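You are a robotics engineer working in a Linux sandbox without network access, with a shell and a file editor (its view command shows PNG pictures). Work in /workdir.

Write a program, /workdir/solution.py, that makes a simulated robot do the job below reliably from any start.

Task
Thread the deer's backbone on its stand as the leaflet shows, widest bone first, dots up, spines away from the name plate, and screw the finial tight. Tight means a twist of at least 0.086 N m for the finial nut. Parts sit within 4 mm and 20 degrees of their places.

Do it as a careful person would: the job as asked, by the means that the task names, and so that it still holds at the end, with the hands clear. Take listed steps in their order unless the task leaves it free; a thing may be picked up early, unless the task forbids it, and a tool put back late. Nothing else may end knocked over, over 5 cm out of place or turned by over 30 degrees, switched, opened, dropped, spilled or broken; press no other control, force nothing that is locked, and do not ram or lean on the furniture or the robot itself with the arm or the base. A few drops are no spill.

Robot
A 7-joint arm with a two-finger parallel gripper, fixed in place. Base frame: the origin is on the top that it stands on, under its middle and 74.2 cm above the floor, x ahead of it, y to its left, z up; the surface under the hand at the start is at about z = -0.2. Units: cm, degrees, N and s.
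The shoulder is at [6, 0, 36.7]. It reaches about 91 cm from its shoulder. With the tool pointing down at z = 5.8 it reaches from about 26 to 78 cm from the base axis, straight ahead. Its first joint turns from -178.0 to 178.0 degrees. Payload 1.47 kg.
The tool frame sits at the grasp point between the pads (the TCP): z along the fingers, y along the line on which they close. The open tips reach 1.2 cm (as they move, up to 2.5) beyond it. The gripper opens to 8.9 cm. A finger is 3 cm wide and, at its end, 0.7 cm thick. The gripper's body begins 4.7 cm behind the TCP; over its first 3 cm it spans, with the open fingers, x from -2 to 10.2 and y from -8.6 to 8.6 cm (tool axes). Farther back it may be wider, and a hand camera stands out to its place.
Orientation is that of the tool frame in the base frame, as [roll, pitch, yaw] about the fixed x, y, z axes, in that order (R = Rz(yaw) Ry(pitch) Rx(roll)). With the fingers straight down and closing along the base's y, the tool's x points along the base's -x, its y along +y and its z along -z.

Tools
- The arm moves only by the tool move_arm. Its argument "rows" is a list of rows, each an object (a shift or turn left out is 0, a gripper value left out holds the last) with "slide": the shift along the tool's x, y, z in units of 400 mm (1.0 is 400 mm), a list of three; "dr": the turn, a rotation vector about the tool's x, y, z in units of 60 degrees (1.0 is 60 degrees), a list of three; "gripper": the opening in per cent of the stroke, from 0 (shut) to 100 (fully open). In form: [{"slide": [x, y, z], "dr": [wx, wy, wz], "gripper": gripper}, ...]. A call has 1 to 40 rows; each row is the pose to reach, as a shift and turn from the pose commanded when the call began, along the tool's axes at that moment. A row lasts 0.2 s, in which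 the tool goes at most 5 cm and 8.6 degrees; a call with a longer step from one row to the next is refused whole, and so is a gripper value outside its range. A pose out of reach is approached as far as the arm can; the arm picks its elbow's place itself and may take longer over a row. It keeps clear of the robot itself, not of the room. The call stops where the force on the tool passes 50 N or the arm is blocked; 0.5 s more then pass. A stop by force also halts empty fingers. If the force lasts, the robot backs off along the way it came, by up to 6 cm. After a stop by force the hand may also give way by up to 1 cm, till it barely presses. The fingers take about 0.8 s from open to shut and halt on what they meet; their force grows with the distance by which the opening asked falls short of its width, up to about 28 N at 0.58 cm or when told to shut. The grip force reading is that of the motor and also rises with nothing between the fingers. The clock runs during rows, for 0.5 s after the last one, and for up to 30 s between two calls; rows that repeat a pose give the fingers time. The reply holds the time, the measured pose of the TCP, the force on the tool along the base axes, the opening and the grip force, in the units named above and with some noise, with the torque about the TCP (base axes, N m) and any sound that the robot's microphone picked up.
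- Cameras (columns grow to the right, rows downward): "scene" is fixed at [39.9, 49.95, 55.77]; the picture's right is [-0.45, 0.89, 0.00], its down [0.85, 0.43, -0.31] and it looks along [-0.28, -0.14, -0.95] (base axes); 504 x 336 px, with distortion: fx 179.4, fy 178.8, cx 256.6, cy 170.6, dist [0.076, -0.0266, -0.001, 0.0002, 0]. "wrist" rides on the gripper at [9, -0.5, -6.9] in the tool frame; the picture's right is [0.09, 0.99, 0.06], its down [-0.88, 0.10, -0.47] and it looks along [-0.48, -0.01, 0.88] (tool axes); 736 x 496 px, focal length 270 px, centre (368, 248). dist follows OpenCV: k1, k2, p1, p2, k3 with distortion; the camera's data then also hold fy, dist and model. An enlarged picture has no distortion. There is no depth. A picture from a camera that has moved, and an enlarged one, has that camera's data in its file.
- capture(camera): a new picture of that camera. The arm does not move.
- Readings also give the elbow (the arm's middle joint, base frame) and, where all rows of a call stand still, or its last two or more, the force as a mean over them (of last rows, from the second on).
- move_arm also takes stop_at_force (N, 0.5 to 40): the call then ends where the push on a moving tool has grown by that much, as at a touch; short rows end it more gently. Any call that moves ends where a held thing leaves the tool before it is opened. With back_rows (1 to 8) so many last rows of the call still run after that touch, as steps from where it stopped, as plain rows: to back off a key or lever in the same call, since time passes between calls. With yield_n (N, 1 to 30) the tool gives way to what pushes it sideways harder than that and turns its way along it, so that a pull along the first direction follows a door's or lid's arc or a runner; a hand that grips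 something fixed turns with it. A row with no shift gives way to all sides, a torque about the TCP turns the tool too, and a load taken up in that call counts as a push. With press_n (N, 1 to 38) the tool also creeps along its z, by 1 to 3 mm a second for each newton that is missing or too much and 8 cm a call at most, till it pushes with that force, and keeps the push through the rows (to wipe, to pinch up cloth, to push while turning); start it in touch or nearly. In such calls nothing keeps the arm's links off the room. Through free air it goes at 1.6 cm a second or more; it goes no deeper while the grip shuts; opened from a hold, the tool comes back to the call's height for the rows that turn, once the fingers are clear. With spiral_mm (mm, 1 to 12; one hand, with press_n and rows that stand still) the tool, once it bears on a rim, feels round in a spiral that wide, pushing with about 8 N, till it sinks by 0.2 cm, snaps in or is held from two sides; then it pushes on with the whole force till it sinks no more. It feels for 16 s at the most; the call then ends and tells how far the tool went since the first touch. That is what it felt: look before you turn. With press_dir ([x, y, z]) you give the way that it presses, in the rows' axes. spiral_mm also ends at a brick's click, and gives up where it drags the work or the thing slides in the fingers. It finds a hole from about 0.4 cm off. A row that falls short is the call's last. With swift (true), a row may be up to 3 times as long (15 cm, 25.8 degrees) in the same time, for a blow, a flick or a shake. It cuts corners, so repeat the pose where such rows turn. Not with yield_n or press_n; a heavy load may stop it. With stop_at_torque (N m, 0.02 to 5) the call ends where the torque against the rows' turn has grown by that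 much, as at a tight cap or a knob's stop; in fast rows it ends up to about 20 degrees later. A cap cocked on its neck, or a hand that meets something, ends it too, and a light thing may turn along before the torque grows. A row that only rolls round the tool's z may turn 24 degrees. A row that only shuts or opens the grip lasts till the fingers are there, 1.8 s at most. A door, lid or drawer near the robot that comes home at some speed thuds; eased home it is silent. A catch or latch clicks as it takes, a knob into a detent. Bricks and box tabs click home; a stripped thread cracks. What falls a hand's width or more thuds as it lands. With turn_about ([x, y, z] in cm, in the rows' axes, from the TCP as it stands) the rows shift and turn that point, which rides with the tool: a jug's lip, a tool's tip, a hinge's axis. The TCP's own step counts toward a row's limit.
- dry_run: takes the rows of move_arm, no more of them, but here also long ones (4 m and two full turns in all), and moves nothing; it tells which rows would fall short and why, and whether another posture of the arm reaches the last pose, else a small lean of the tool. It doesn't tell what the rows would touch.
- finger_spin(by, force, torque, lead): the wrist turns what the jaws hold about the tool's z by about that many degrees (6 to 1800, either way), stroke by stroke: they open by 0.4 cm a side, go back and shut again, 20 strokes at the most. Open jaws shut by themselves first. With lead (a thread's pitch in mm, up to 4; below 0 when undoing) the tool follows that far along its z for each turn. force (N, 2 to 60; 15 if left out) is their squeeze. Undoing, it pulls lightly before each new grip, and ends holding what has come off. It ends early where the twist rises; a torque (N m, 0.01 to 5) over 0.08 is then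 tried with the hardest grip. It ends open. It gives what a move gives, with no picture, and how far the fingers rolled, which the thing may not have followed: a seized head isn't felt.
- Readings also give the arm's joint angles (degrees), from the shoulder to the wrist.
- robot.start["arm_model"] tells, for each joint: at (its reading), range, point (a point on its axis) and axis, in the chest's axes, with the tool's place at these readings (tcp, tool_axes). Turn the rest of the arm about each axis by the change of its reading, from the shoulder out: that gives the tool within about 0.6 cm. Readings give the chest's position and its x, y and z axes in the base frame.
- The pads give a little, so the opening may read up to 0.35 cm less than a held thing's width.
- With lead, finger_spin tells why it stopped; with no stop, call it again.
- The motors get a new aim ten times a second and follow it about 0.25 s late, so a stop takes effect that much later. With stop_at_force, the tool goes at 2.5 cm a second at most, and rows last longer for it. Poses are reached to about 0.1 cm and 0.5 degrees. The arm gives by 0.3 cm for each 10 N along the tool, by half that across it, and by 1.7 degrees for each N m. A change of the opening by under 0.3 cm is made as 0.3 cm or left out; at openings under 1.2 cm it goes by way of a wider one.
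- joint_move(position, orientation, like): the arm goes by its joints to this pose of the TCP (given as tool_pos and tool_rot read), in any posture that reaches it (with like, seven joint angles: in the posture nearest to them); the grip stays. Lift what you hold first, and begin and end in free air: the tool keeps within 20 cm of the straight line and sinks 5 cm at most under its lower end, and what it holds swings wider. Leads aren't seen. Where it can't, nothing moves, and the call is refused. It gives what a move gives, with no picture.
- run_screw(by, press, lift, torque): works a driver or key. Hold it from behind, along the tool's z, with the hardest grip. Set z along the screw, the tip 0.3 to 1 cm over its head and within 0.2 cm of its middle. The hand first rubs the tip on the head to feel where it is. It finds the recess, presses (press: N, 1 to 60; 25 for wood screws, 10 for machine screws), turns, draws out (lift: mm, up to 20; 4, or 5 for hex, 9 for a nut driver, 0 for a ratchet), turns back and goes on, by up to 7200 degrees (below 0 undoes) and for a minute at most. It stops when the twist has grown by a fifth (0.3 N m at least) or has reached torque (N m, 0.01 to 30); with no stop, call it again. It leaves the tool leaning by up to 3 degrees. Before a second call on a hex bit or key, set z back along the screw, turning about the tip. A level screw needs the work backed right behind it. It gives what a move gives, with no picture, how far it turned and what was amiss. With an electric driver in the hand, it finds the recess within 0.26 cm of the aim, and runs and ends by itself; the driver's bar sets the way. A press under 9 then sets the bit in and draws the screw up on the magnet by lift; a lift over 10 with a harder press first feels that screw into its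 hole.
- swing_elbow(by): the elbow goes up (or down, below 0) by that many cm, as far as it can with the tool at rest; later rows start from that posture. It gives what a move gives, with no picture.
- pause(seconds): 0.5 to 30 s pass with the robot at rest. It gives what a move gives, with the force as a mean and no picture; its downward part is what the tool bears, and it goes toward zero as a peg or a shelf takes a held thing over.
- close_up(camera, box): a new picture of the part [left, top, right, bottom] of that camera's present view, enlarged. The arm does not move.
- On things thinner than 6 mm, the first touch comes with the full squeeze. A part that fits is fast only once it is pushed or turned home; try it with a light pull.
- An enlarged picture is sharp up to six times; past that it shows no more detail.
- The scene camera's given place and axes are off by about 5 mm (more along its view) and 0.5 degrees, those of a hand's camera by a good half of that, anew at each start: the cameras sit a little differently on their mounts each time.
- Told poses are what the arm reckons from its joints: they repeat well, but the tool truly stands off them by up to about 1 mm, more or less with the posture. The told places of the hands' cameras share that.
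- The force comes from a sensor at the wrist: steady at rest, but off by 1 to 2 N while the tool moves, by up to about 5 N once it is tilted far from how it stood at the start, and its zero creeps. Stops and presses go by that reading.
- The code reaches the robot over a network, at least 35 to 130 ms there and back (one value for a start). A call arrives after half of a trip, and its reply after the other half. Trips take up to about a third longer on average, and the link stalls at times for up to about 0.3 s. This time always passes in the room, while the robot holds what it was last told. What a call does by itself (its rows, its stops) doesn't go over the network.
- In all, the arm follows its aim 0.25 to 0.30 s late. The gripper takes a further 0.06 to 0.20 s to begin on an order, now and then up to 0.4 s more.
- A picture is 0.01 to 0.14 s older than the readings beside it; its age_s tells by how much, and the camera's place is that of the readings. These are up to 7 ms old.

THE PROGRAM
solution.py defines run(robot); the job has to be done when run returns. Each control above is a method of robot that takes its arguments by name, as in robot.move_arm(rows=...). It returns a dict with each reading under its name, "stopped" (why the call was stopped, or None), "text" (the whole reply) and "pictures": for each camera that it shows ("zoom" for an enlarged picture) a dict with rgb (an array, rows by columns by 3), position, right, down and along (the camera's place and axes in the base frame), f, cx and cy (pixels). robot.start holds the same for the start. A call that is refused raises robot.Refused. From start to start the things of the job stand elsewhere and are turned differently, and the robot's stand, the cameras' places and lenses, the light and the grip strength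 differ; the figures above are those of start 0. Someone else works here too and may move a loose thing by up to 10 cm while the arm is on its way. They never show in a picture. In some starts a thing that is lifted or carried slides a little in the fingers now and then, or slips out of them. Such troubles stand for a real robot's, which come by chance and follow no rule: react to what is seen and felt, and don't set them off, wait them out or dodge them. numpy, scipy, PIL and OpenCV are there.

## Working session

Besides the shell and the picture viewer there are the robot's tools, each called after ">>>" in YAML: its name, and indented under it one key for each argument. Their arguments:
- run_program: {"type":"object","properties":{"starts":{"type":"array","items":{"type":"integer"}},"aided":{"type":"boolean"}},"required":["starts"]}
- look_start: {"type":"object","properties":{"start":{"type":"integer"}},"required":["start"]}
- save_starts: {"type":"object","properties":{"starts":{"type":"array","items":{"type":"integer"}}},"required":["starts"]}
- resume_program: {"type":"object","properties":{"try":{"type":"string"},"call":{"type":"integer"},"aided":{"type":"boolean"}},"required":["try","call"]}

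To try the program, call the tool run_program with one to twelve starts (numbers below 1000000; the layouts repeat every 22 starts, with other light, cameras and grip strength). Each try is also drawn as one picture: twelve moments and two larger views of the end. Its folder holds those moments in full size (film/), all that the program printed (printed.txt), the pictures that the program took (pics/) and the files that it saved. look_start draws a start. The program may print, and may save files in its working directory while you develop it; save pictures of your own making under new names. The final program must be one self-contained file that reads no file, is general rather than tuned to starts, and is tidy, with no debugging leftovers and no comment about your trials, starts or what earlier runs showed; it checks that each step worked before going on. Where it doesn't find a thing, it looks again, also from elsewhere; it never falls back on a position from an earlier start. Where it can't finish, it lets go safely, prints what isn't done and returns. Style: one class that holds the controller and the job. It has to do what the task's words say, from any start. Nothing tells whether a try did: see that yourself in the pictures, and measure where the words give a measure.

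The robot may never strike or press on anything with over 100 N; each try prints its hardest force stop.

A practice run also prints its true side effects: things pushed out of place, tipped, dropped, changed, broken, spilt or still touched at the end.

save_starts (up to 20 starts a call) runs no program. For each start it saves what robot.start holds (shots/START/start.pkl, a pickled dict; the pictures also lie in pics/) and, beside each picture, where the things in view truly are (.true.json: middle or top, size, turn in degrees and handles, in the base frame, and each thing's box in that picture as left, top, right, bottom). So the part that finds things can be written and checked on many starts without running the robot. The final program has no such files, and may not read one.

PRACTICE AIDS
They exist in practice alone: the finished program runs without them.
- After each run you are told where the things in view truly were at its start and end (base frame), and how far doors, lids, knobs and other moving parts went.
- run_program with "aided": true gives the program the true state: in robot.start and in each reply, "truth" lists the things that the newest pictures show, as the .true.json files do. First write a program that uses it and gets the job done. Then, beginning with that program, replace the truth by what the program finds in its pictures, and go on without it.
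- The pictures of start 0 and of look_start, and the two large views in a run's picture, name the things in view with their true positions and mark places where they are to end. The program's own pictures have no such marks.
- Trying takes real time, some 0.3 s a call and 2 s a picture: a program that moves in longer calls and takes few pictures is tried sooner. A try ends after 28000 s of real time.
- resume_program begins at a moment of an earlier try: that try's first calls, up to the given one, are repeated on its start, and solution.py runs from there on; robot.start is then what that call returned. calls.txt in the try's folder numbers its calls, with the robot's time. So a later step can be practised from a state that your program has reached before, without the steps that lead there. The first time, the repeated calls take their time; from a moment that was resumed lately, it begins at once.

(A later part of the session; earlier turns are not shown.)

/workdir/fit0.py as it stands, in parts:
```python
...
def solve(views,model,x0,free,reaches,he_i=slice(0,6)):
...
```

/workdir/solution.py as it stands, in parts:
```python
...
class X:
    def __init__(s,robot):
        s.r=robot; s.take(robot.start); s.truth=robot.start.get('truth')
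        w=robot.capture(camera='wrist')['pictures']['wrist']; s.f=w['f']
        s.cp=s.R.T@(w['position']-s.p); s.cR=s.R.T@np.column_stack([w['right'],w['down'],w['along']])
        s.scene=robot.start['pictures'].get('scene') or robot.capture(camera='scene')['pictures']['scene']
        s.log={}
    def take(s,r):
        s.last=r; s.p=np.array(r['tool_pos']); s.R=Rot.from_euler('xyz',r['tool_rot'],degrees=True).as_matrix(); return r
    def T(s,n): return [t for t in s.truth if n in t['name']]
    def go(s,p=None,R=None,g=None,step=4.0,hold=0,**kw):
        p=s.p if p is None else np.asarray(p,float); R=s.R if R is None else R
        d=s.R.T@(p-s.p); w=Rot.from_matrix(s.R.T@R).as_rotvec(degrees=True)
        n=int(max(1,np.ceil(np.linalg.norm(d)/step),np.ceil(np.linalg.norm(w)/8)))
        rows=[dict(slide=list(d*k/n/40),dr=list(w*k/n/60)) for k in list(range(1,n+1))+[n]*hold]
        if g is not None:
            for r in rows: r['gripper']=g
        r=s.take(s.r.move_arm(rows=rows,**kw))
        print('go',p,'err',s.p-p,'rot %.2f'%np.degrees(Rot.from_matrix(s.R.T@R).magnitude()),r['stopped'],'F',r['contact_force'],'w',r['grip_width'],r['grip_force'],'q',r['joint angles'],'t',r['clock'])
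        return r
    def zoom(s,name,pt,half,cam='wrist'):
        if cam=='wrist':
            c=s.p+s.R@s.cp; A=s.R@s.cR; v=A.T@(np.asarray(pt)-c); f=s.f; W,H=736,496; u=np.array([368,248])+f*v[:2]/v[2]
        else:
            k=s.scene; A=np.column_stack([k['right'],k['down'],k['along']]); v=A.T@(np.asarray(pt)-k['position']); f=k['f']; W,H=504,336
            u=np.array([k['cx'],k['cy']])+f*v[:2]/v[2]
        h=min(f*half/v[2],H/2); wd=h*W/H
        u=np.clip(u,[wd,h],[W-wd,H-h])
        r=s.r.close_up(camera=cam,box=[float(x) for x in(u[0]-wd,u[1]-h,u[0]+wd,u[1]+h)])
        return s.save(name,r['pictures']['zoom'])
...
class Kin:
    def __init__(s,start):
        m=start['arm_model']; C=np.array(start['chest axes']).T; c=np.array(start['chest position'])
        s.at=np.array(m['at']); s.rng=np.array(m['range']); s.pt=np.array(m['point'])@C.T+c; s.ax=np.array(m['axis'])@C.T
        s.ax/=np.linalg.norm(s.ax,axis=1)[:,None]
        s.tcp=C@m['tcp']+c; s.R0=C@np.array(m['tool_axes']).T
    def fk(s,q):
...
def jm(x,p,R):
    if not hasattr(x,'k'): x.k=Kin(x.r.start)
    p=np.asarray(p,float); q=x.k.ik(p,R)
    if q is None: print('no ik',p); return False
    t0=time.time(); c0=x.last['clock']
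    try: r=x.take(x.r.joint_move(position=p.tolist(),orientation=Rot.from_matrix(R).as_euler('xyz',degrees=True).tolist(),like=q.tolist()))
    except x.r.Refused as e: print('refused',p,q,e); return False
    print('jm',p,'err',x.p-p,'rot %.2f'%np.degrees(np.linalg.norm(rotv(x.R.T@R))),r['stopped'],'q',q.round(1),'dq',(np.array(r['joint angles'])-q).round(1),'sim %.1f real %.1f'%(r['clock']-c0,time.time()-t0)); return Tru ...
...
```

```bash
cd /workdir; df -h . | tail -1; cat > core.py <<'E'
"""Threads the deer's backbone on its stand and screws the finial tight.

Units are cm, degrees and N. A pose is a 4 x 4 matrix. A part's frame has its origin in the middle
of its underside and z along its hole. A bone's y points along its spine, the stand's y away from
its name plate. The shapes below are nominal: the kit's scale is measured at each start.

An outline has a row for each point on an edge: position, tangent, and 1 if the picture is known to
be brighter on the tangent's left, -1 if darker, else 0.
"""
from functools import lru_cache
from itertools import product
from types import SimpleNamespace as Record

import cv2
import numpy as np
from numpy.linalg import inv, norm
from scipy.optimize import least_squares
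from scipy.spatial.transform import Rotation

BONES = 6
HEIGHT = {"bone": 1.9, "disc": 0.5, "nut": 2.2, "stand": 2.0}
RADIUS = {"bone": 5.6, "disc": 1.5, "nut": 1.25, "stand": 8.2}
PEG_SEAT = 1.7
COLLAR_TOP, ROD_SHOULDER, ROD_TIP = 2.8, 16.7, 18.0
THREAD_LEAD_MM = 0.7
TIGHT_NM = 0.086

STROKE = 8.88
FINGER_TIP = 2.5
FINGER_HALF_WIDTH = 1.5
SHOULDER = np.array([6.0, 0.0])

CELL = 0.25
GROUND = np.stack(np.meshgrid(np.arange(-30, 110, CELL), np.arange(-95, 95, CELL)), axis=-1)
X, Y, Z, ROLL, PITCH, YAW = range(6)


# ---------------------------------------------------------------- geometry

def frame(at=(0, 0, 0), turn=(0, 0, 0)):
    """The pose with this origin and rotation vector."""
    pose = np.eye(4)
    pose[:3, :3] = cv2.Rodrigues(np.radians(np.asarray(turn, float)))[0]
    pose[:3, 3] = at
    return pose


def hand_frame(at, heading, lean=0):
    """Fingers down and camera side toward the heading; a lean swings the fingers that way."""
    return frame(at, (0, 0, heading)) @ frame(turn=(0, -lean, 0)) @ frame(turn=(180, 0, 0))


def raised(pose, by):
    return frame((0, 0, by)) @ pose


def apply(pose, points):
    return np.asarray(points) @ pose[:3, :3].T + pose[:3, 3]


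def turn_of(pose):
    return Rotation.from_matrix(pose[:3, :3]).as_rotvec(degrees=True)


def heading_of(vector):
    return np.degrees(np.arctan2(vector[1], vector[0]))


def toward(heading):
    return np.array([np.cos(np.radians(heading)), np.sin(np.radians(heading))])


def tilt_of(pose):
    return np.degrees(np.arccos(np.clip(pose[2, 2], -1, 1)))


def apart(a, b):
    """The level distance between two poses."""
    return norm(a[:2, 3] - b[:2, 3])


def box_distance(points, low, high):
    beyond = np.maximum(np.subtract(low, points), np.subtract(points, high))
    return norm(np.maximum(beyond, 0), axis=-1) + np.minimum(beyond.max(axis=-1), 0)


def pillar_distance(points, at, radius, top):
    beyond = np.c_[norm(points[:, :2] - at, axis=1) - radius, points[:, 2] - top]
    return norm(np.maximum(beyond, 0), axis=1) + np.minimum(beyond.max(axis=1), 0)


# ---------------------------------------------------------------- shapes of the kit

def circle(centre, radius, count, sign=0):
    angle = (np.arange(count) + 0.5) * 2 * np.pi / count
    cos, sin, zero = np.cos(angle), np.sin(angle), np.zeros(count)
    return np.c_[centre + radius * np.c_[cos, sin, zero], -sin, cos, zero, zero + sign]


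def path(corners, spacing, sign=0):
    corners = np.asarray(corners, float)
    legs = np.diff(corners, axis=0)
    ends = np.r_[0, np.cumsum(norm(legs, axis=1))]
    along = np.arange(spacing / 2, ends[-1], spacing)
    leg = np.searchsorted(ends, along) - 1
    tangent = legs[leg] / norm(legs[leg], axis=1)[:, None]
    return np.c_[corners[leg] + tangent * (along - ends[leg])[:, None], tangent, 0 * along + sign]


def rectangle(x, y, z):
    return np.array([(x, -y, z), (x, y, z), (-x, y, z), (-x, -y, z), (x, -y, z)])


def lathe(profile, at=(0, 0), count=48):
    """Points on a turned shape with these (radius, height) steps."""
    return np.vstack([circle((*at, z), radius, count)[:, :3] for radius, z in profile])


def silhouette(points, eye, spacing, sign=0):
    """The outline of a convex shape as seen from the eye."""
    rays = points - eye
    along = rays.mean(axis=0) / norm(rays.mean(axis=0))
    right = np.cross(along, np.eye(3)[np.argmin(abs(along))])
    flat = np.c_[rays @ right, rays @ np.cross(right, along)] / (rays @ along)[:, None]
    hull = cv2.convexHull(np.float32(1000 * flat), returnPoints=False).ravel()
    return path(points[np.r_[hull, hull[0]]], spacing, sign)


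def facing(rim, eye):
    """The part of a rim round the z axis that is turned to the eye."""
    return rim[rim[:, :2] @ eye[:2] > (rim[:, :2] ** 2).sum(axis=1)]


def wing(rank, side, z):
    widest = np.array([(1.62, -.57), (3.32, -.9), (5.31, -1.77), (5.53, -1.1), (3.9, .18), (1.57, .74)])
    narrowest = np.array([(1.63, -.6), (2.15, -1.05), (2.86, -1.6), (3.06, -1.05), (2.5, -.1), (1.58, .62)])
    corners = widest + (narrowest - widest) * rank / (BONES - 1)
    return np.c_[corners * (side, 1), np.full(len(corners), z)][::side]


def spine(rank, z):
    end = 4.63 - 0.14 * rank
    return [(0.2, 2.8, z), (0.2, end, z), (-0.2, end, z), (-0.2, 2.8, z)]


BONE_DOTS = np.vstack([circle((side * 2.26, -0.1, 1.267), 0.48, 14) for side in (1, -1)])
BONE_FACE = np.vstack([circle((0, 0, 1.9), 1.654, 48, 1), path(rectangle(0.394, 0.247, 1.817), 0.13, -1),
                       *(circle((side * 1.061, 2.215, 1.642), 0.37, 10, 1) for side in (1, -1))])
DISC_SOLID = lathe([(1.5, 0), (1.5, 0.25), (1.5, 0.5)])
NUT_SOLID = lathe([(0.8, 0), (1.25, 0.3), (1.25, 0.65), (1.25, 1.0), (1.25, 1.4), (0.85, 1.95), (0.25, 2.2)])
BASE_SOLID = np.vstack([lathe([(0.25, 0.2), (0.25, 1.75), (0.18, 1.93), (0.01, 2.0)], corner[:2], 12)
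                        for corner in rectangle(6.25, 4.75, 0)[:4]])
ROD_SOLID = np.vstack([rectangle(0.345, 0.195, z)[:4] for z in (COLLAR_TOP, ROD_SHOULDER)])
STUD_SOLID = lathe([(0.2, ROD_SHOULDER), (0.2, ROD_TIP - 0.17), (0.1, ROD_TIP)])


@lru_cache(None)
def bone_limbs(rank):
    return np.vstack([path(corners, 0.3, 1) for corners in (wing(rank, 1, 1.1), wing(rank, -1, 1.1), spine(rank, 1.45))])


@lru_cache(None)
def solid_of(kind, rank):
    """Points on a part's surface."""
    if kind != "bone":
        return DISC_SOLID if kind == "disc" else NUT_SOLID
    levels = np.linspace(0.3, 1.6, 7)
    body = lathe([(1.65, 0), (1.65, 0.15), (1.65, 0.3), (1.4, 0.95), (1.65, 1.6), (1.65, 1.75), (1.65, 1.9)])
    posts = [lathe([(0.37, z) for z in levels], (side * 1.06, 2.2), 12) for side in (1, -1)]
    edges = [spine(rank, z) for z in levels] + [wing(rank, side, z) for side in (1, -1) for z in (0.75, 1, 1.2)]
    edges += [[(1.2, 1.2, z), (1.2, 2.3, z), (0, 2.95, z), (-1.2, 2.3, z), (-1.2, 1.2, z)] for z in (0.75, 1.2)]
    return np.vstack([body, *posts, *(path(corners, 0.15)[:, :3] for corners in edges)])


def outline_of(part, eye, sharp):
    """A thing's edges as seen from the eye; with sharp, those alone that serve for exact measuring."""
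    if part.kind == "bone":
        return np.vstack([BONE_FACE, BONE_DOTS] + ([] if sharp else [bone_limbs(part.rank)]))
    if part.kind == "disc":
        return np.vstack([silhouette(DISC_SOLID, eye, 0.2), facing(circle((0, 0, 0.5), 1.5, 48), eye),
                          circle((0, 0, 0.5), 0.48, 16)])
    if part.kind == "nut":
        return np.vstack([silhouette(NUT_SOLID, eye, 0.12), facing(circle((0, 0, 1.4), 1.25, 64), eye)])
    if part.kind == "stand":
        base = silhouette(BASE_SOLID, eye, 0.4)
        return base if part.load else np.vstack([base, circle((0, 0, 2.73), 1.98, 40, 1)])
    stud, rod = silhouette(STUD_SOLID, eye, 0.06), silhouette(ROD_SOLID, eye, 0.12)
    bare = max(COLLAR_TOP + part.load + 0.1, ROD_SHOULDER - 2.5)
    return np.vstack([stud[stud[:, 2] > ROD_SHOULDER + 0.05], rod[rod[:, 2] > bare], circle((0, 0, ROD_TIP), 0.1, 8)])


# ---------------------------------------------------------------- picture helpers

def sample(image, pixels):
    pixels = np.float32(pixels)
    return cv2.remap(image, pixels[..., 0], pixels[..., 1], cv2.INTER_LINEAR, borderMode=cv2.BORDER_REPLICATE)


def edge_maps(image, bins):
    """For each direction, how clearly the picture gets darker that way; then the same for any change."""
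    logs = np.log(cv2.GaussianBlur(image, (0, 0), 0.7) + 12)
    across, down = (cv2.Sobel(logs, cv2.CV_32F, *order) / 8 for order in ((1, 0), (0, 1)))
    total = np.sqrt((across ** 2 + down ** 2).sum(axis=2)) + 1e-6
    signed, unsigned = [], []
    for index in range(bins):
        cos, sin = np.float32(toward(index * 360 / bins))
        slope = cos * across + sin * down
        size = norm(slope, axis=2)
        unsigned.append(size / (size + 0.04) * (size / total) ** 6)
        signed.append(unsigned[-1] * (slope.sum(axis=2) < 0))
    return np.array([(each + cv2.dilate(each, np.ones((3, 3)))) / 2 for each in signed + unsigned])


def ring_mean(mask, inner, outer):
    """For each ground cell, the mean of the mask between two distances from it."""
    steps = np.arange(-round(outer / CELL), round(outer / CELL) + 1) * CELL
    distance = np.hypot(*np.meshgrid(steps, steps))
    kernel = np.float32((distance >= inner) & (distance <= outer))
    return cv2.filter2D(np.float32(mask), -1, kernel / kernel.sum())


def peaks(score, least, spacing, most):
    """The ground places of the highest separate scores."""
    score, found = score.copy(), []
    while len(found) < most and score.max() > least:
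        row, column = np.unravel_index(score.argmax(), score.shape)
        found.append(GROUND[row, column])
        cv2.circle(score, (int(column), int(row)), int(spacing / CELL), 0, -1)
    return found


class BackboneJob:
    """The arm's controller and the job. A step that cannot be done raises RuntimeError."""

    def __init__(self, robot):
        self.robot = robot
        start = robot.start
        self.read(start)
        chest = frame(start["chest position"])
        chest[:3, :3] = np.transpose(start["chest axes"])
        model = start["arm_model"]
        tool = frame(model["tcp"])
        tool[:3, :3] = np.transpose(model["tool_axes"])
        self.arm = Record(angles=np.array(model["at"]), limits=np.array(model["range"]), tool=chest @ tool,
                          points=apply(chest, model["point"]), axes=np.array(model["axis"]) @ chest[:3, :3].T)
        self.told_mount = inv(self.tool) @ self.camera_pose(robot.capture(camera="wrist")["pictures"]["wrist"])
        self.mount = self.told_mount
        self.table = -0.5
        self.scale = 1.0
        self.calibrated = False
        self.mat = np.zeros(GROUND.shape[:2], bool)
        self.paper = np.zeros(GROUND.shape[:2], bool)
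        self.leaflet = None
        self.stand = None
        self.loose = []
        self.held = None

    # ------------------------------------------------------------ kinematics and room

    def forward(self, angles):
        """The tool's pose, and a point on each joint's axis and its direction."""
        pose, points, axes = np.eye(4), [], []
        for point, axis, change in zip(self.arm.points, self.arm.axes, angles - self.arm.angles):
            points.append(apply(pose, point))
            axes.append(pose[:3, :3] @ axis)
            joint = frame(turn=axis * change)
            joint[:3, 3] = point - joint[:3, :3] @ point
            pose = pose @ joint
        return pose @ self.arm.tool, np.array(points), np.array(axes)

    def posture(self, goal, like=None):
        """Joint angles for a tool pose with the elbow up and away from the limits, or None."""
        low, high = (self.arm.limits + (5, -5)).T
        low[3] = 27
        if like is None:
            like = np.array([heading_of(apply(goal, (0, 0, -25))[:2] - SHOULDER), 20, 0, 110, 0, 50, 0])
            rest = inv(self.forward(like)[0]) @ goal
            like[6] = heading_of((rest[0, 0] + rest[1, 1], rest[1, 0] - rest[0, 1]))
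        angles = np.clip(like, low, high)
        ease = np.array([1, 1, 0.15, 1, 1, 1, 1])
        for _ in range(35):
            pose, points, axes = self.forward(angles)
            error = np.r_[(goal - pose)[:3, 3] / 30, np.radians(turn_of(goal @ inv(pose)))]
            if abs(error).max() < 5e-4:
                return angles if abs(axes[3, 2]) < 0.55 and abs(angles[0]) < 135 else None
            jacobian = np.vstack([np.cross(axes, pose[:3, 3] - points).T / 30, axes.T])
            weights = ease
            for _ in range(2):
                weighted = jacobian * weights
                step = weights * (weighted.T @ np.linalg.solve(weighted @ weighted.T + 1e-4 * np.eye(6), error))
                weights = ease * ~((angles <= low) & (step < 0) | (angles >= high) & (step > 0))
            angles = np.clip(angles + np.degrees(step) * min(1, 0.35 / abs(step).max()), low, high)
        return None

    def spheres(self, angles, opening):
        """Centres and radii of spheres round the forearm, the hand and what it holds."""
        tool, joints, _ = self.forward(angles)
        hand = [(-3.8, 0, -9.8, 2.8), (5.5, 0, -10.5, 1), (0, 0, -16, 4.8), (0, 0, -21, 4.3), (0, 0, -26, 4.6),
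                (*apply(self.mount, (0, 0, -1.2)), 2.2)]
        for side in (1, -1):
            pad = side * (opening / 2 + 0.35)
            hand += [(1.2, pad, 2.2, 0.35), (-1.2, pad, 2.2, 0.35), (0, pad + side * 0.2, 0, 1.6),
                     (0, side * (3.7 + 0.37 * opening), -4, 1.7), (0, side * 2.6, -7, 3.1), (0, side * 1.4, -11.5, 3.7)]
        hand = np.array(hand)
        if self.held:
            surface = solid_of(self.held.kind, self.held.rank)[::12] * self.scale
            hand = np.vstack([hand, np.c_[apply(self.held.in_hand, surface), np.full(len(surface), 0.3)]])
        forearm = joints[5] + np.outer((0, 0.25, 0.5), joints[3] - joints[5])
        return np.vstack([apply(tool, hand[:, :3]), forearm]), np.r_[hand[:, 3], 6, 6, 6.5]

    def clearance(self, angles, opening, target=None):
        """The gap between the hand and all that is known in the room, bar the target."""
        centres, radii = self.spheres(angles, opening)
        gaps = [np.where(radii > 1.65, centres[:, 2] - self.table, np.inf),
                box_distance(centres, (-14, -13.2, 6.5), (13.2, 21.6, 10)),
                pillar_distance(centres, SHOULDER, 5.5, 42), pillar_distance(centres, (-11, 17), 4, 200)]
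        if self.leaflet is not None:
            local = apply(inv(self.leaflet), centres)
            gaps.append(np.maximum(box_distance(local, (-24, 0, -9), (24, 21, 29)), local @ (0, -0.91, 0.41)))
        if self.stand and self.stand is not target:
            local = apply(inv(self.stand.pose), centres) / self.scale
            gaps.append(self.scale * box_distance(local, (-6.5, -5, -9), (6.5, 5, COLLAR_TOP)))
            gaps.append(self.scale * box_distance(local, (-5.5, -2, -9), (5.5, 4.7, COLLAR_TOP + self.stand.load)))
            gaps.append(self.scale * pillar_distance(local, (0, 0), 0.8, ROD_TIP))
        for part in self.loose:
            if part is not target and norm(centres - part.pose[:3, 3], axis=1).min() < 16:
                surface = apply(part.pose, solid_of(part.kind, part.rank)[::5] * self.scale)
                gaps.append(norm(centres[:, None] - surface, axis=2).min(axis=1) + 0.7)
        return (np.min(gaps, axis=0) - radii).min()

    # ------------------------------------------------------------ moving

    def read(self, reply):
        self.tool = frame(reply["tool_pos"])
        self.tool[:3, :3] = Rotation.from_euler("xyz", reply["tool_rot"], degrees=True).as_matrix()
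        self.angles = np.array(reply["joint angles"])
        self.opening = reply["grip_width"]
        self.force = np.array(reply["contact_force"])
        return reply

    def glide(self, goal, step=2.5, **stops):
        """Goes straight to the goal by so many cm a row; tells whether nothing stopped it."""
        change = inv(self.tool) @ goal
        shift, turn = change[:3, 3], turn_of(change)
        count = int(min(38, max(norm(shift) / step, norm(turn) / 8))) + 1
        rows = [{"slide": (shift * share / 40).tolist(), "dr": (turn * share / 60).tolist()}
                for share in np.r_[np.arange(1, count + 1) / count, 1]]
        return not self.read(self.robot.move_arm(rows=rows, **stops))["stopped"]

    def settle(self, goal, within=0.03):
        """Trims the pose till the fingertips, or the held part, are this close to where they belong."""
        point = self.held.in_hand[:3, 3] if self.held else (0, 0, FINGER_TIP)
        for _ in range(5):
            miss = apply(goal, point) - apply(self.tool, point)
            askew = norm(turn_of(inv(self.tool) @ goal)) > 0.45
            if norm(miss) < within and not askew:
                return
            self.glide(goal if askew else frame(miss) @ self.tool)

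    def grip(self, opening):
        row = {"gripper": float(np.clip(100 * opening / STROKE, 0, 100))}
        self.read(self.robot.move_arm(rows=[row, row]))

    def route_clearance(self, route):
        gaps = []
        for start, end in zip([self.angles] + route, route):
            count = 3 + int(max(abs(end - start)[:4].max() / 3, abs(end - start).max() / 10))
            gaps += [self.clearance(angles, self.opening) for angles in np.linspace(start, end, count)[1:]]
        return min(gaps)

    def waypoint(self, pose, like, height):
        """A posture above the pose, at an easy distance from the shoulder."""
        out = pose[:2, 3] - SHOULDER
        above = pose.copy()
        above[:3, 3] = *(SHOULDER + out / norm(out) * np.clip(norm(out), 28, 62)), max(height, pose[2, 3])
        upright = hand_frame(above[:3, 3], heading_of(np.cross((0, 0, 1), pose[:3, 1])))
        found = self.posture(above, like)
        return self.posture(upright, like) if found is None else found

    def travel(self, goal, angles=None):
        """Goes to the goal by the joints, over whatever is in the way; tells whether it got there."""
        angles = self.posture(goal) if angles is None else angles
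        if angles is None:
            return False
        wanted = min(3.0, 0.8 * min(self.clearance(end, self.opening) for end in (self.angles, angles)))
        routes = [[angles]]
        for height in (14, 26, 37):
            leave, arrive = self.waypoint(self.tool, self.angles, height), self.waypoint(goal, angles, height)
            routes += [via + [angles] for via in ([leave], [arrive], [leave, arrive])
                       if all(each is not None for each in via)]
        best, most = None, min(0.5, wanted - 0.5)
        for route in routes:
            gap = self.route_clearance(route)
            if gap > most:
                best, most = route, gap
            if gap >= wanted:
                break
        return best is not None and all(self.swing(each) for each in best)

    def swing(self, angles):
        pose = self.forward(angles)[0]
        orientation = Rotation.from_matrix(pose[:3, :3]).as_euler("xyz", degrees=True)
        try:
            reply = self.robot.joint_move(position=pose[:3, 3].tolist(), orientation=orientation.tolist(),
                                          like=angles.tolist())
        except self.robot.Refused:
            return False
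        return not self.read(reply)["stopped"]

    def visit(self, goal, gap=2.5):
        """Travels to a pose for looking, if it is within reach and well clear of everything."""
        angles = self.posture(goal)
        return angles is not None and self.clearance(angles, self.opening) > gap and self.travel(goal, angles)

    # ------------------------------------------------------------ pictures

    @staticmethod
    def camera_pose(picture):
        pose = frame(picture["position"])
        pose[:3, :3] = np.column_stack([picture["right"], picture["down"], picture["along"]])
        return pose

    def view_of(self, picture):
        return Record(image=np.float32(picture["rgb"]), tool=self.camera_pose(picture) @ inv(self.told_mount),
                      f=picture["f"], centre=np.array([picture["cx"], picture["cy"]]) - 0.5, opening=self.opening)

    def wide_view(self):
        self.lens = self.view_of(self.robot.capture(camera="wrist")["pictures"]["wrist"])
        return self.lens

    def close_view(self, point, radius):
        """An enlarged picture of what lies within the radius of the point, or None if that is out of view."""
        local = apply(inv(self.tool @ self.mount), point)
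        size = np.array(self.lens.image.shape[1::-1])
        middle = self.lens.centre + self.lens.f * local[:2] / local[2]
        if local[2] < 2 or (middle < 0).any() or (middle > size).any():
            return None
        half = size * np.clip(self.lens.f * radius * norm(local) / local[2] ** 2 / size[1], 1 / 12, 0.49)
        middle = np.clip(middle, half, size - half)
        reply = self.robot.close_up(camera="wrist", box=np.r_[middle - half, middle + half].tolist())
        return self.view_of(reply["pictures"]["zoom"])

    def eye(self, view):
        return (view.tool @ self.mount)[:3, 3]

    def project(self, view, points):
        local = apply(inv(view.tool @ self.mount), points)
        return view.centre + view.f * local[..., :2] / np.maximum(local[..., 2:], 0.1)

    def pixels_per_cm(self, view, point):
        return view.f / apply(inv(view.tool @ self.mount), point)[2]

    def unproject(self, view, pixel, height):
        ray = (view.tool @ self.mount)[:3, :3] @ np.r_[(pixel - view.centre) / view.f, 1]
        return self.eye(view) + ray * (height - self.eye(view)[2]) / ray[2]

    def visible(self, view, points, margin=0.1):
        """Which points are in the picture and not behind the gripper."""
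        pixels = self.project(view, points)
        shown = ((pixels > 2) & (pixels < np.array(view.image.shape[1::-1]) - 3)).all(axis=-1)
        eye = self.mount[:3, 3]
        rays = apply(inv(view.tool), points[shown]) - eye + 1e-9
        pad = view.opening / 2
        tip = np.sqrt(5.5 ** 2 - (pad - 0.9) ** 2) - 3
        boxes = [((-1.5, pad, -2), (1.5, pad + 0.7, tip)), ((-1.5, pad, -3), (1.5, pad + 1.5, tip - 1.2)),
                 ((-1.6, min(pad, 1.5), -6), (1.6, pad + 4.5, tip - 3.8)), ((-2.6, 0, -15), (2.6, 5.5, -4.4))]
        free = np.ones(len(rays), bool)
        for (low, high), mirror in product(boxes, ((1, 1, 1), (1, -1, 1))):
            a, b = (np.subtract(low, margin) * mirror - eye) / rays, (np.add(high, margin) * mirror - eye) / rays
            enter, leave = np.minimum(a, b).max(axis=1), np.maximum(a, b).min(axis=1)
            free &= (enter > leave) | (enter > 1) | (leave < 0)
        shown[shown] = free
        return shown

    # ------------------------------------------------------------ fitting shapes to pictures

    def trace(self, view, part, pose, sharp):
        """A thing's visible outline at this pose: its rows, their pixels and their normals in the picture."""
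        outline = outline_of(part, apply(inv(pose), self.eye(view)) / self.scale, sharp)
        outline = outline[self.visible(view, apply(pose, outline[:, :3] * self.scale))]
        pixels = self.project(view, apply(pose, outline[:, :3] * self.scale))
        ahead = self.project(view, apply(pose, (outline[:, :3] + 0.01 * outline[:, 3:6]) * self.scale)) - pixels
        return outline, pixels, ahead[:, ::-1] * (-1, 1) / (norm(ahead, axis=1)[:, None] + 1e-9)

    def match(self, view, guesses, anchor, reach, density):
        """Slides each (thing, pose) level within the reach of the anchor point; gives the best score, thing and pose."""
        bins = 16
        shrink = min(1.0, density / self.pixels_per_cm(view, anchor))
        span = int(reach * self.pixels_per_cm(view, anchor) * shrink) + 1
        small = cv2.resize(view.image, None, fx=shrink, fy=shrink, interpolation=cv2.INTER_AREA)
        maps = np.pad(edge_maps(small, bins), ((0, 0), (span, span + 1), (span, span + 1)))
        windows = np.lib.stride_tricks.sliding_window_view(maps, (2 * span + 1,) * 2, axis=(1, 2))
        best = (0, *guesses[0])
        for part, pose in guesses:
            outline, pixels, normals = self.trace(view, part, pose, False)
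            if len(outline) < 20:
                continue
            direction = np.round((heading_of(normals.T) + 180 * (outline[:, 6] < 0)) * bins / 360).astype(int) % bins
            column, row = np.round((pixels + 0.5) * shrink - 0.5).astype(int).T
            scores = windows[direction + bins * (outline[:, 6] == 0), row, column].sum(axis=0) / (len(outline) + 5)
            if scores.max() > best[0]:
                shift = (np.array(np.unravel_index(scores.argmax(), scores.shape))[::-1] - span) / shrink
                found = self.unproject(view, self.project(view, anchor) + shift, anchor[2])
                best = (scores.max(), part, frame(found - anchor) @ pose)
        return best

    def find_edges(self, view, part, pose, reach):
        """For the points of a thing's outline, the clearest edge in the picture within the reach."""
        outline, pixels, normals = self.trace(view, part, pose, True)
        if not len(outline):
            return Record(view=view, points=outline[:, :3], pixels=pixels, normals=normals, sought=0)
        density = self.pixels_per_cm(view, apply(pose, outline[:, :3].mean(axis=0) * self.scale))
        steps = np.linspace(-1, 1, 25) * max(3, reach * density)
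        smooth = np.sqrt(cv2.GaussianBlur(view.image, (0, 0), max(0.8, steps[-1] / 14)) + 4)
        slope = np.gradient(sample(smooth, pixels[:, None] + steps[:, None] * normals[:, None]), axis=1)
        size = norm(slope, axis=2) * (slope.sum(axis=2) * outline[:, 6:] <= 0)
        before, here, after = size[:, :-2], size[:, 1:-1], size[:, 2:]
        merit = here * (here >= before) * (here >= after) * np.exp(-0.7 * (steps[1:-1] / steps[-1]) ** 2)
        best = np.arange(len(merit)), merit.argmax(axis=1)
        between = (after - before)[best] / np.maximum(2 * (2 * here - before - after)[best], 1e-6)
        pixels = pixels + normals * (steps[1:-1][best[1]] + np.clip(between, -0.5, 0.5) * steps[13])[:, None]
        clear = merit[best] > 0.04
        return Record(view=view, points=outline[clear, :3], pixels=pixels[clear], normals=normals[clear] / density,
                      sought=len(outline))

    def misfit(self, edges, pose):
        """How many cm each found edge lies off the outline at this pose."""
        return np.concatenate([((self.project(each.view, apply(pose, each.points * self.scale)) - each.pixels)
                                * each.normals).sum(axis=1) for each in edges])

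    def refine(self, views, part, pose, free, reaches=(0.25, 0.15, 0.08)):
        """Fits the free coordinates of a pose to the pictures; also gives the share of the outline that is met."""
        def moved(values):
            change = np.zeros(6)
            change[list(free)] = values
            return pose @ frame(change[:3], 20 * change[3:])

        for reach in reaches:
            edges = [self.find_edges(view, part, pose, reach) for view in views]
            pose = moved(least_squares(lambda values: np.r_[self.misfit(edges, moved(values)), 0.02 * values],
                                       np.zeros(len(free)), loss="cauchy", f_scale=reach / 5, max_nfev=25).x)
        edges = [self.find_edges(view, part, pose, 1.5 * reaches[-1]) for view in views]
        met = (abs(self.misfit(edges, pose)) < reaches[-1] / 2.5).sum()
        return pose, met / max(30, sum(each.sought for each in edges))

    # ------------------------------------------------------------ finding things

    def top_of(self, part):
        return apply(part.pose, (0, 0, HEIGHT[part.kind] * self.scale))

    def inspect(self, kind, point, reach=1.5):
        """Looks closely for a thing of this kind in the direction of the point; gives it, or None."""
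        view = self.close_view(point, RADIUS[kind] + reach + 0.5)
        if view is None:
            return None
        guesses = []
        feet = (PEG_SEAT, 0) if kind == "disc" else (0,)
        yaws = {"bone": range(0, 360, 8), "stand": range(0, 180, 4)}.get(kind, (0,))
        ranks = (0, 2, 4, 5) if kind == "bone" else (0,)
        for foot, rank, yaw in product(feet, ranks, yaws):
            anchor = self.unproject(view, self.project(view, point), self.table + (foot + HEIGHT[kind]) * self.scale)
            part = Record(kind=kind, rank=rank, load=self.stand.load if self.stand else 0)
            guesses.append((part, frame((*anchor[:2], self.table + foot * self.scale), (0, 0, yaw))))
        _, part, pose = self.match(view, guesses, anchor, reach, {"bone": 7, "stand": 4}.get(kind, 12))
        if kind == "stand":
            part.pose, part.quality = self.refine([view], part, pose, (X, Y, Z, YAW), (0.6, 0.4, 0.25))
        else:
            part.pose, part.quality = self.refine([view], part, pose, (X, Y, Z, YAW)[:3 + (kind == "bone")])
        if part.quality < 0.6 or abs(part.pose[2, 3] - pose[2, 3]) > 0.14 * (self.eye(view)[2] - self.table):
            return None
        if kind == "bone":
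            widths = [(Record(kind=kind, rank=rank), part.pose) for rank in range(BONES)]
            part.rank = self.match(view, widths, self.top_of(part), 0.05, 10)[1].rank
        part.apparent_foot = part.pose[2, 3]
        top = self.top_of(part)
        part.pose = frame(self.unproject(view, self.project(view, top), top[2] + (pose - part.pose)[2, 3]) - top) @ part.pose
        part.view = view
        return part

    def spot(self):
        """Maps the table from where the camera is; gives (kind, point) for all that looks like a thing of the kit."""
        view = self.wide_view()
        logs = np.log(cv2.GaussianBlur(view.image, (0, 0), 0.8) + 4)
        red, yellow, light = logs[..., 0] - logs[..., 1], logs[..., 0] - logs[..., 2], logs.mean(axis=2)
        lit = light > np.percentile(light, 25)
        plain = lit & (red < np.percentile(red[lit], 5) + 0.08)
        golden = yellow > 0.68
        mat = (red < np.median(red[plain]) + 0.14) & (yellow < np.median(yellow[plain]) + 0.4)
        near = cv2.GaussianBlur(np.float32(mat), (0, 0), 20) + 1e-3
        level = (cv2.GaussianBlur(light * mat, (0, 0), 20) + 1e-3 * np.median(light[plain])) / near
        pale = ~mat & ~golden & (light > level - 0.05)
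        printed = cv2.blur(np.float32(abs(light - cv2.medianBlur(light, 5)) > 0.03), (25, 25)) > 0.04
        masks = np.float32(np.dstack([mat, golden, pale, pale & printed]))

        def on_ground(height):
            points = np.dstack([GROUND, np.full(GROUND.shape[:2], height)])
            shown = self.visible(view, points, 0.5)
            return shown, *np.moveaxis(sample(masks, self.project(view, points)) * shown[..., None], 2, 0)

        shown, mat, _, _, paper = on_ground(self.table)
        self.mat |= cv2.morphologyEx(np.uint8(mat > 0.5), cv2.MORPH_OPEN, np.ones((7, 7))) > 0
        self.paper |= paper > 0.5
        self.find_leaflet()
        height = self.table + 1.8
        shown, mat, golden, pale, _ = on_ground(height)
        dark = shown - mat - golden - pale

        def amid_mat(inner, outer, share):
            return np.minimum(1, ring_mean(mat, inner, outer) / share)

        scores = {"bone": ring_mean(pale, 0, 1.3) * (1 - ring_mean(pale, 3.5, 5)) * amid_mat(3.5, 6, 0.4),
                  "stand": ring_mean(shown - mat, 0, 4.5) * amid_mat(8.5, 11, 0.55) * (1 - ring_mean(golden, 3, 5)),
                  "disc": ring_mean(dark, 0.7, 1.3) * (1 - ring_mean(dark, 2.2, 3)) * amid_mat(3, 6, 0.25),
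                  "nut": ring_mean(golden, 0, 0.9) * (1 - 2 * ring_mean(golden, 2.2, 3.5)) * amid_mat(2.2, 3.5, 0.5)}
        most = {"bone": BONES + 2, "stand": 2, "disc": BONES + 2, "nut": 3}
        return [(kind, np.r_[place, height]) for kind, score in scores.items()
                for place in peaks(np.float32(score), 0.6 if kind == "stand" else 0.4, max(3, RADIUS[kind]), most[kind])]

    def find_leaflet(self):
        """Finds the middle of the leaflet's lower edge: print behind it, bare mat before it and beside it."""
        mat, paper = (np.float32(mask[::4, ::4]) for mask in (self.mat, self.paper & ~self.mat))
        offsets = np.stack(np.meshgrid(np.arange(-30, 31), np.arange(-30, 31)), axis=-1) * 4 * CELL
        best = 1.1
        for yaw in range(0, 360, 3):
            along, behind = abs(offsets @ toward(yaw)), offsets @ toward(yaw + 90)
            sheet, before, beside = (np.float32(zone) / zone.sum() for zone in (
                (along < 20) & (behind > 0) & (behind < 8), (along < 20) & (behind < 0) & (behind > -3),
                (along > 22) & (along < 27) & (behind > 0) & (behind < 6)))
            score = cv2.filter2D(paper, -1, sheet) + cv2.filter2D(mat, -1, 0.7 * before + 0.5 * beside - sheet)
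            if score.max() > best:
                best = score.max()
                place = GROUND[::4, ::4][np.unravel_index(score.argmax(), score.shape)]
                self.leaflet = frame((*place, self.table), (0, 0, yaw))

    def take_stock(self):
        """Adds the things that can be seen from here and are not yet known."""
        for kind, point in self.spot():
            known = self.loose + [self.stand] * bool(self.stand)
            if any(norm(each.pose[:2, 3] - point[:2]) < 2.6 for each in known) or kind == "stand" and self.stand:
                continue
            if norm(point[:2] - self.eye(self.lens)[:2]) > 1.1 * self.eye(self.lens)[2]:
                continue
            part = self.inspect(kind, point)
            if part is None or any(apart(each.pose, part.pose) < 2 for each in known):
                continue
            if kind == "bone" and not self.calibrated:
                drop = self.eye(part.view)[2] - self.top_of(part)[2]
                self.scale *= drop / (drop + part.pose[2, 3] - part.apparent_foot)
            if kind == "stand":
                self.stand = part
            else:
                self.loose.append(part)

    def survey(self, satisfied, near):
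        """Looks down from one place over the table after another till satisfied; tells whether it is."""
        posts = [(SHOULDER + reach * toward(heading), heading + swivel, lean)
                 for heading in range(-105, 106, 15)
                 for reach, swivel, lean in ((33, 70, 20), (33, -70, 20), (42, 0, 20), (56, 0, 30))]
        wanted = 1 / (1 + (norm(GROUND[::8, ::8] - near, axis=2) / 40) ** 2)
        wanted *= norm(GROUND[::8, ::8] - SHOULDER, axis=2) < 90
        for _ in range(14):
            if satisfied():
                break
            table = cv2.convexHull(np.float32(GROUND[self.mat]))
            inside = np.array([[cv2.pointPolygonTest(table, tuple(place), True) > -4 for place in row]
                               for row in GROUND[::8, ::8]])

            def covered(post):
                offsets = GROUND[::8, ::8] - post[0]
                return (norm(offsets, axis=2) < 40) & (abs(offsets @ toward(post[1]) - post[2] + 15) < 24)

            posts.sort(key=lambda post: -(wanted * inside)[covered(post)].sum())
            for index, (place, heading, lean) in enumerate(posts):
                if cv2.pointPolygonTest(table, tuple(place), True) > 14 and self.visit(hand_frame((*place, 35), heading, lean)):
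                    wanted[covered(posts.pop(index))] *= 0.15
                    self.take_stock()
                    break
        return satisfied()

    def parts(self, kind, rank=0):
        return [part for part in self.loose if (part.kind, part.rank) == (kind, rank)]

    def all_found(self):
        return bool(self.stand and self.parts("nut") and len(self.parts("disc")) >= BONES - 1
                    and all(self.parts("bone", rank) for rank in range(BONES)))

    def looking_pose(self, point, heading, lean, distance, off_axis=20):
        """A tool pose from which the camera sees the point so many degrees off the fingers' direction."""
        sight = self.mount[:3, 3] + distance * np.array([-toward(off_axis)[1], 0, toward(off_axis)[0]])
        return hand_frame(point, heading, lean) @ frame(-sight)

    def calibrate(self):
        """Finds the camera's true mount, the kit's scale and the table's height from views round a bone."""
        def awkwardness(part):
            return abs(norm(part.pose[:2, 3] - SHOULDER) - 45) + 2 * max(0, 20 - apart(part.pose, self.stand.pose))

        for bone in sorted((part for part in self.loose if part.kind == "bone"), key=awkwardness):
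            out = heading_of(bone.pose[:2, 3] - SHOULDER)
            sightings = []
            for swivel, lean, distance, off_axis in ((0, 25, 30, 25), (130, 0, 17, 30), (70, 25, 16, 5), (10, -10, 17, 25),
                                                     (-20, 30, 16, 30), (-75, 0, 24, 10), (-130, 15, 16, 30)):
                if self.visit(self.looking_pose(self.top_of(bone), out + swivel, lean, distance, off_axis)):
                    self.read(self.robot.pause(seconds=0.5))
                    sightings.append(self.inspect("bone", self.top_of(bone)))
            sightings = [each for each in sightings if each]
            if len(sightings) >= 5 and self.adjust(sightings):
                return
        raise RuntimeError("the hand camera could not be calibrated")

    def adjust(self, sightings):
        """Fits mount, scale and one bone pose to all sightings of a bone; keeps them if they agree."""
        before = self.mount, self.scale
        bone = sightings[-1]

        def adopt(values):
            self.mount = self.told_mount @ frame(values[:3], values[3:6])
            self.scale = before[1] * (1 + values[6] / 10)
            return bone.pose @ frame(values[7:10], (0, 0, values[10]))

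        def misfit(values):
            return np.r_[self.misfit(edges, adopt(values)), 0.01 * values]

        edges = [self.find_edges(each.view, each, each.pose, 0.15) for each in sightings]
        values = least_squares(misfit, np.zeros(11), loss="soft_l1", f_scale=0.05).x
        for reach in (0.12, 0.06):
            pose = adopt(values)
            edges = [self.find_edges(each.view, each, pose, reach) for each in sightings]
            values = least_squares(misfit, values, loss="cauchy", f_scale=reach / 4).x
        pose = adopt(values)
        if any((abs(self.misfit([each], pose)) < 0.04).sum() < 0.6 * each.sought for each in edges):
            self.mount, self.scale = before
            return False
        rise, self.table, self.calibrated = pose[2, 3] - self.table, pose[2, 3], True
        for part in self.loose + [self.stand]:
            pose = self.match(part.view, [(part, raised(part.pose, rise))], self.top_of(part), 1.5, 8)[2]
            part.pose = self.refine([part.view], part, pose, (X, Y))[0]
        return True

    # ------------------------------------------------------------ the stand

    def on_rod(self, height):
        """The pose of a part whose underside is on the rod at this nominal height."""
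        return raised(self.stand.pose, height * self.scale)

    def sees_name_plate(self):
        """Whether the side that is taken for the stand's front bears the brass plate."""
        def face(columns):
            return apply(self.stand.pose, np.array([[(x, -5, z) for x in columns] for z in (0.6, 0.8, 1.2, 1.4)]) * self.scale)

        seen = self.inspect("stand", self.top_of(self.stand))
        if seen is None:
            return False
        self.adopt_stand(seen.pose)
        logs = np.log(cv2.GaussianBlur(seen.view.image, (0, 0), 1) + 6)
        plate, rim = (np.median(sample(logs[..., 0] - logs[..., 2], self.project(seen.view, face(columns))))
                      for columns in (np.linspace(-3.8, 3.8, 30), (-5.8, -5.4, -5, 5, 5.4, 5.8)))
        return plate - rim > 0.25

    def adopt_stand(self, pose):
        """Takes over a pose of the stand's symmetric base, keeping its front where it was."""
        flipped = pose[:3, 1] @ self.stand.pose[:3, 1] < 0
        self.stand.pose = pose @ frame(turn=(0, 0, 180 * flipped))

    def find_front(self):
        """Turns the stand's frame so that its y points away from the name plate."""
        if self.stand.pose[:2, 1] @ (self.stand.pose[:2, 3] - SHOULDER) < 0:
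            self.stand.pose = self.stand.pose @ frame(turn=(0, 0, 180))
        for (swivel, lean, distance), _ in product(((0, 0, 37), (40, -10, 40), (-40, -10, 40), (0, 5, 48)), range(2)):
            heading = heading_of(-self.stand.pose[:2, 1]) + swivel
            if self.visit(self.looking_pose(self.top_of(self.stand), heading, lean, distance, 32)) and self.sees_name_plate():
                return
            self.stand.pose = self.stand.pose @ frame(turn=(0, 0, 180))
        raise RuntimeError("the name plate was not found")

    def rod_view_pose(self, side, ahead=5.0):
        """A tool pose over the stand from which the rod's tip shows beside whatever is held."""
        above = self.on_rod(ROD_TIP)[:3, 3] + (0, 0, 7.5)
        return hand_frame(above, heading_of(-self.stand.pose[:2, 1])) @ frame((-ahead, side, 0))

    def locate_rod(self):
        """Measures the stand's turn from its base, and the rod's tip from two sides; tells whether it could."""
        tip = Record(kind="tip", load=self.stand.load)
        views, poses = [], []
        for side, ahead in ((4.5, 5), (-4.5, 5), (-6.5, 7), (6.5, 7)):
            goal = self.rod_view_pose(side, ahead)
            if not (self.glide(goal) if views else self.travel(goal)):
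                return False
            if not views:
                seen = self.inspect("stand", self.top_of(self.stand))
                if seen is None:
                    return False
                self.adopt_stand(raised(seen.pose, (self.stand.pose - seen.pose)[2, 3]))
            anchor = self.on_rod(ROD_TIP - 0.7)[:3, 3]
            views.append(self.close_view(anchor, 2))
            poses.append(self.match(views[-1], [(tip, self.stand.pose)], anchor, 0.45, 40)[2])
            for view, pose in zip(views[:-1], poses):
                if apart(pose, poses[-1]) < 0.2:
                    pose, quality = self.refine([view, views[-1]], tip, (pose + poses[-1]) / 2, (X, Y, Z), (0.1, 0.06, 0.04))
                    if quality > 0.5 and abs(pose[2, 3] - self.table) < 0.4:
                        self.stand.pose = pose
                        return True
        return False

    # ------------------------------------------------------------ picking up

    def threading_grips(self, part):
        """(tool pose, opening, width, cost) of the grips that leave the rod a way past the gripper."""
        scale = self.scale
        if part.kind == "bone":
            at = (0, 3.05 * scale + FINGER_HALF_WIDTH, 0.3 + FINGER_TIP)
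            return [(part.pose @ hand_frame(at, -90), 2.2, 0.39 * scale, 0)]
        width = 2 * RADIUS[part.kind] * scale
        if part.kind == "nut":
            ways = [(0, 0, 0.35, 0)]
        elif part.pose[2, 3] - self.table > 1.2:
            ways = [(22, 0.5, 0.05, 0), (28, 0, 0.05, 1.5), (35, -0.3, 0.05, 3), (0, 0, -0.2, 5)]
        else:
            ways = [(0, 0, 0.1, 0)]
        return [(hand_frame(part.pose[:3, 3] + (0, 0, height), heading, lean) @ frame((-offset, 0, -FINGER_TIP)),
                 width + 1.4, width, cost) for lean, offset, height, cost in ways for heading in range(0, 360, 15)]

    def rank_grips(self, grips, part):
        """Those of the grips that the arm can reach from above, the easiest first."""
        ranked = []
        for pose, opening, width, cost in grips:
            if ranked and cost > min(each.cost for each in ranked) + 1:
                continue
            low = self.posture(pose)
            high = None if low is None else self.posture(raised(pose, 5), low)
            if high is not None:
                gap = min(self.clearance(angles, opening, part) for angles in (low, high))
                cost += 2 * max(0, 2.5 - gap) + abs(high - self.angles).max() / 200 + max(0, abs(low[6]) - 150) / 15
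                if gap > 0.8:
                    ranked.append(Record(pose=pose, opening=opening, width=width, cost=cost, above=high))
        return sorted(ranked, key=lambda each: each.cost)

    def pick(self, part, grips):
        """Takes the part with the first grip that can be reached, after a last look; tells whether it is held."""
        for grip in grips[:4]:
            self.grip(grip.opening)
            if self.travel(raised(grip.pose, 5), grip.above):
                break
        else:
            return False
        self.loose = [each for each in self.loose if each is not part]
        self.read(self.robot.pause(seconds=0.5))
        seen = self.inspect(part.kind, self.top_of(part))
        if seen is None:
            return False
        shift = seen.pose @ inv(part.pose)
        if seen.rank != part.rank or norm(turn_of(shift)) > 8 or apart(seen.pose, part.pose) > 0.8:
            self.loose.append(seen)
            return False
        goal = shift @ grip.pose
        if self.glide(raised(goal, 2.5)) and self.glide(goal, 0.4, stop_at_force=6):
            self.settle(goal, 0.05)
            self.grip(0)
            if -0.4 < self.opening - grip.width < 0.3 and self.opening > 0.05:
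                seen.in_hand = inv(self.tool) @ seen.pose
                self.held = seen
            else:
                self.grip(grip.opening)
        self.glide(raised(goal, 5), 1.0)
        return bool(self.held) and self.measure_held()

    def measure_held(self):
        """Measures how the part sits in the fingers; tells whether it is still there."""
        part = self.held
        if self.opening > 0.05:
            view = self.close_view(apply(self.tool @ part.in_hand, (0, 0, HEIGHT[part.kind] / 2)), 3.2)
            part.pose = view.tool @ part.in_hand
            pose = self.match(view, [(part, part.pose)], self.top_of(part), 1.0, 12)[2]
            free = {"bone": (X, Y, Z, ROLL, PITCH, YAW), "disc": (X, Y, Z, ROLL, PITCH), "nut": (X, Y, Z)}[part.kind]
            pose, quality = self.refine([view], part, pose, free, (0.25, 0.15, 0.08, 0.05))
            if quality > 0.4:
                part.in_hand = inv(view.tool) @ pose
                return True
        self.held = None
        return False

    def fetch(self, kind, rank):
        """Gets a part of this kind into the hand, in a grip fit for threading."""
        for _ in range(6):
            if not self.parts(kind, rank):
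                self.grip(STROKE)
                if not self.survey(lambda: bool(self.parts(kind, rank)), self.tool[:2, 3]):
                    raise RuntimeError("it was not found")
            part = min(self.parts(kind, rank), key=lambda each: norm(each.pose[:2, 3] - SHOULDER))
            if self.pick(part, self.rank_grips(self.threading_grips(part), part)):
                return
        raise RuntimeError("it could not be picked up")

    # ------------------------------------------------------------ threading

    def threading_pose(self, height):
        """The tool pose that puts the held part's underside on the rod at this nominal height."""
        pose = self.on_rod(height)
        if self.held.kind != "bone":
            pose = pose @ frame(turn=(0, 0, 180 - heading_of(inv(self.held.in_hand)[:2, 1])))
        return pose @ inv(self.held.in_hand)

    def lowest_height(self, seat):
        """How far down the held part can be led before the rod meets the hand, or the fingers the stack."""
        lengths = np.arange(0, ROD_TIP, 0.1)
        rod = apply(self.held.in_hand, np.outer(lengths, (0, 0, self.scale)))
        x, back = rod[:, 0], -rod[:, 2]
        body = (back > 3.9) & (x < 2.65 + 0.125 * (back - 4.5))
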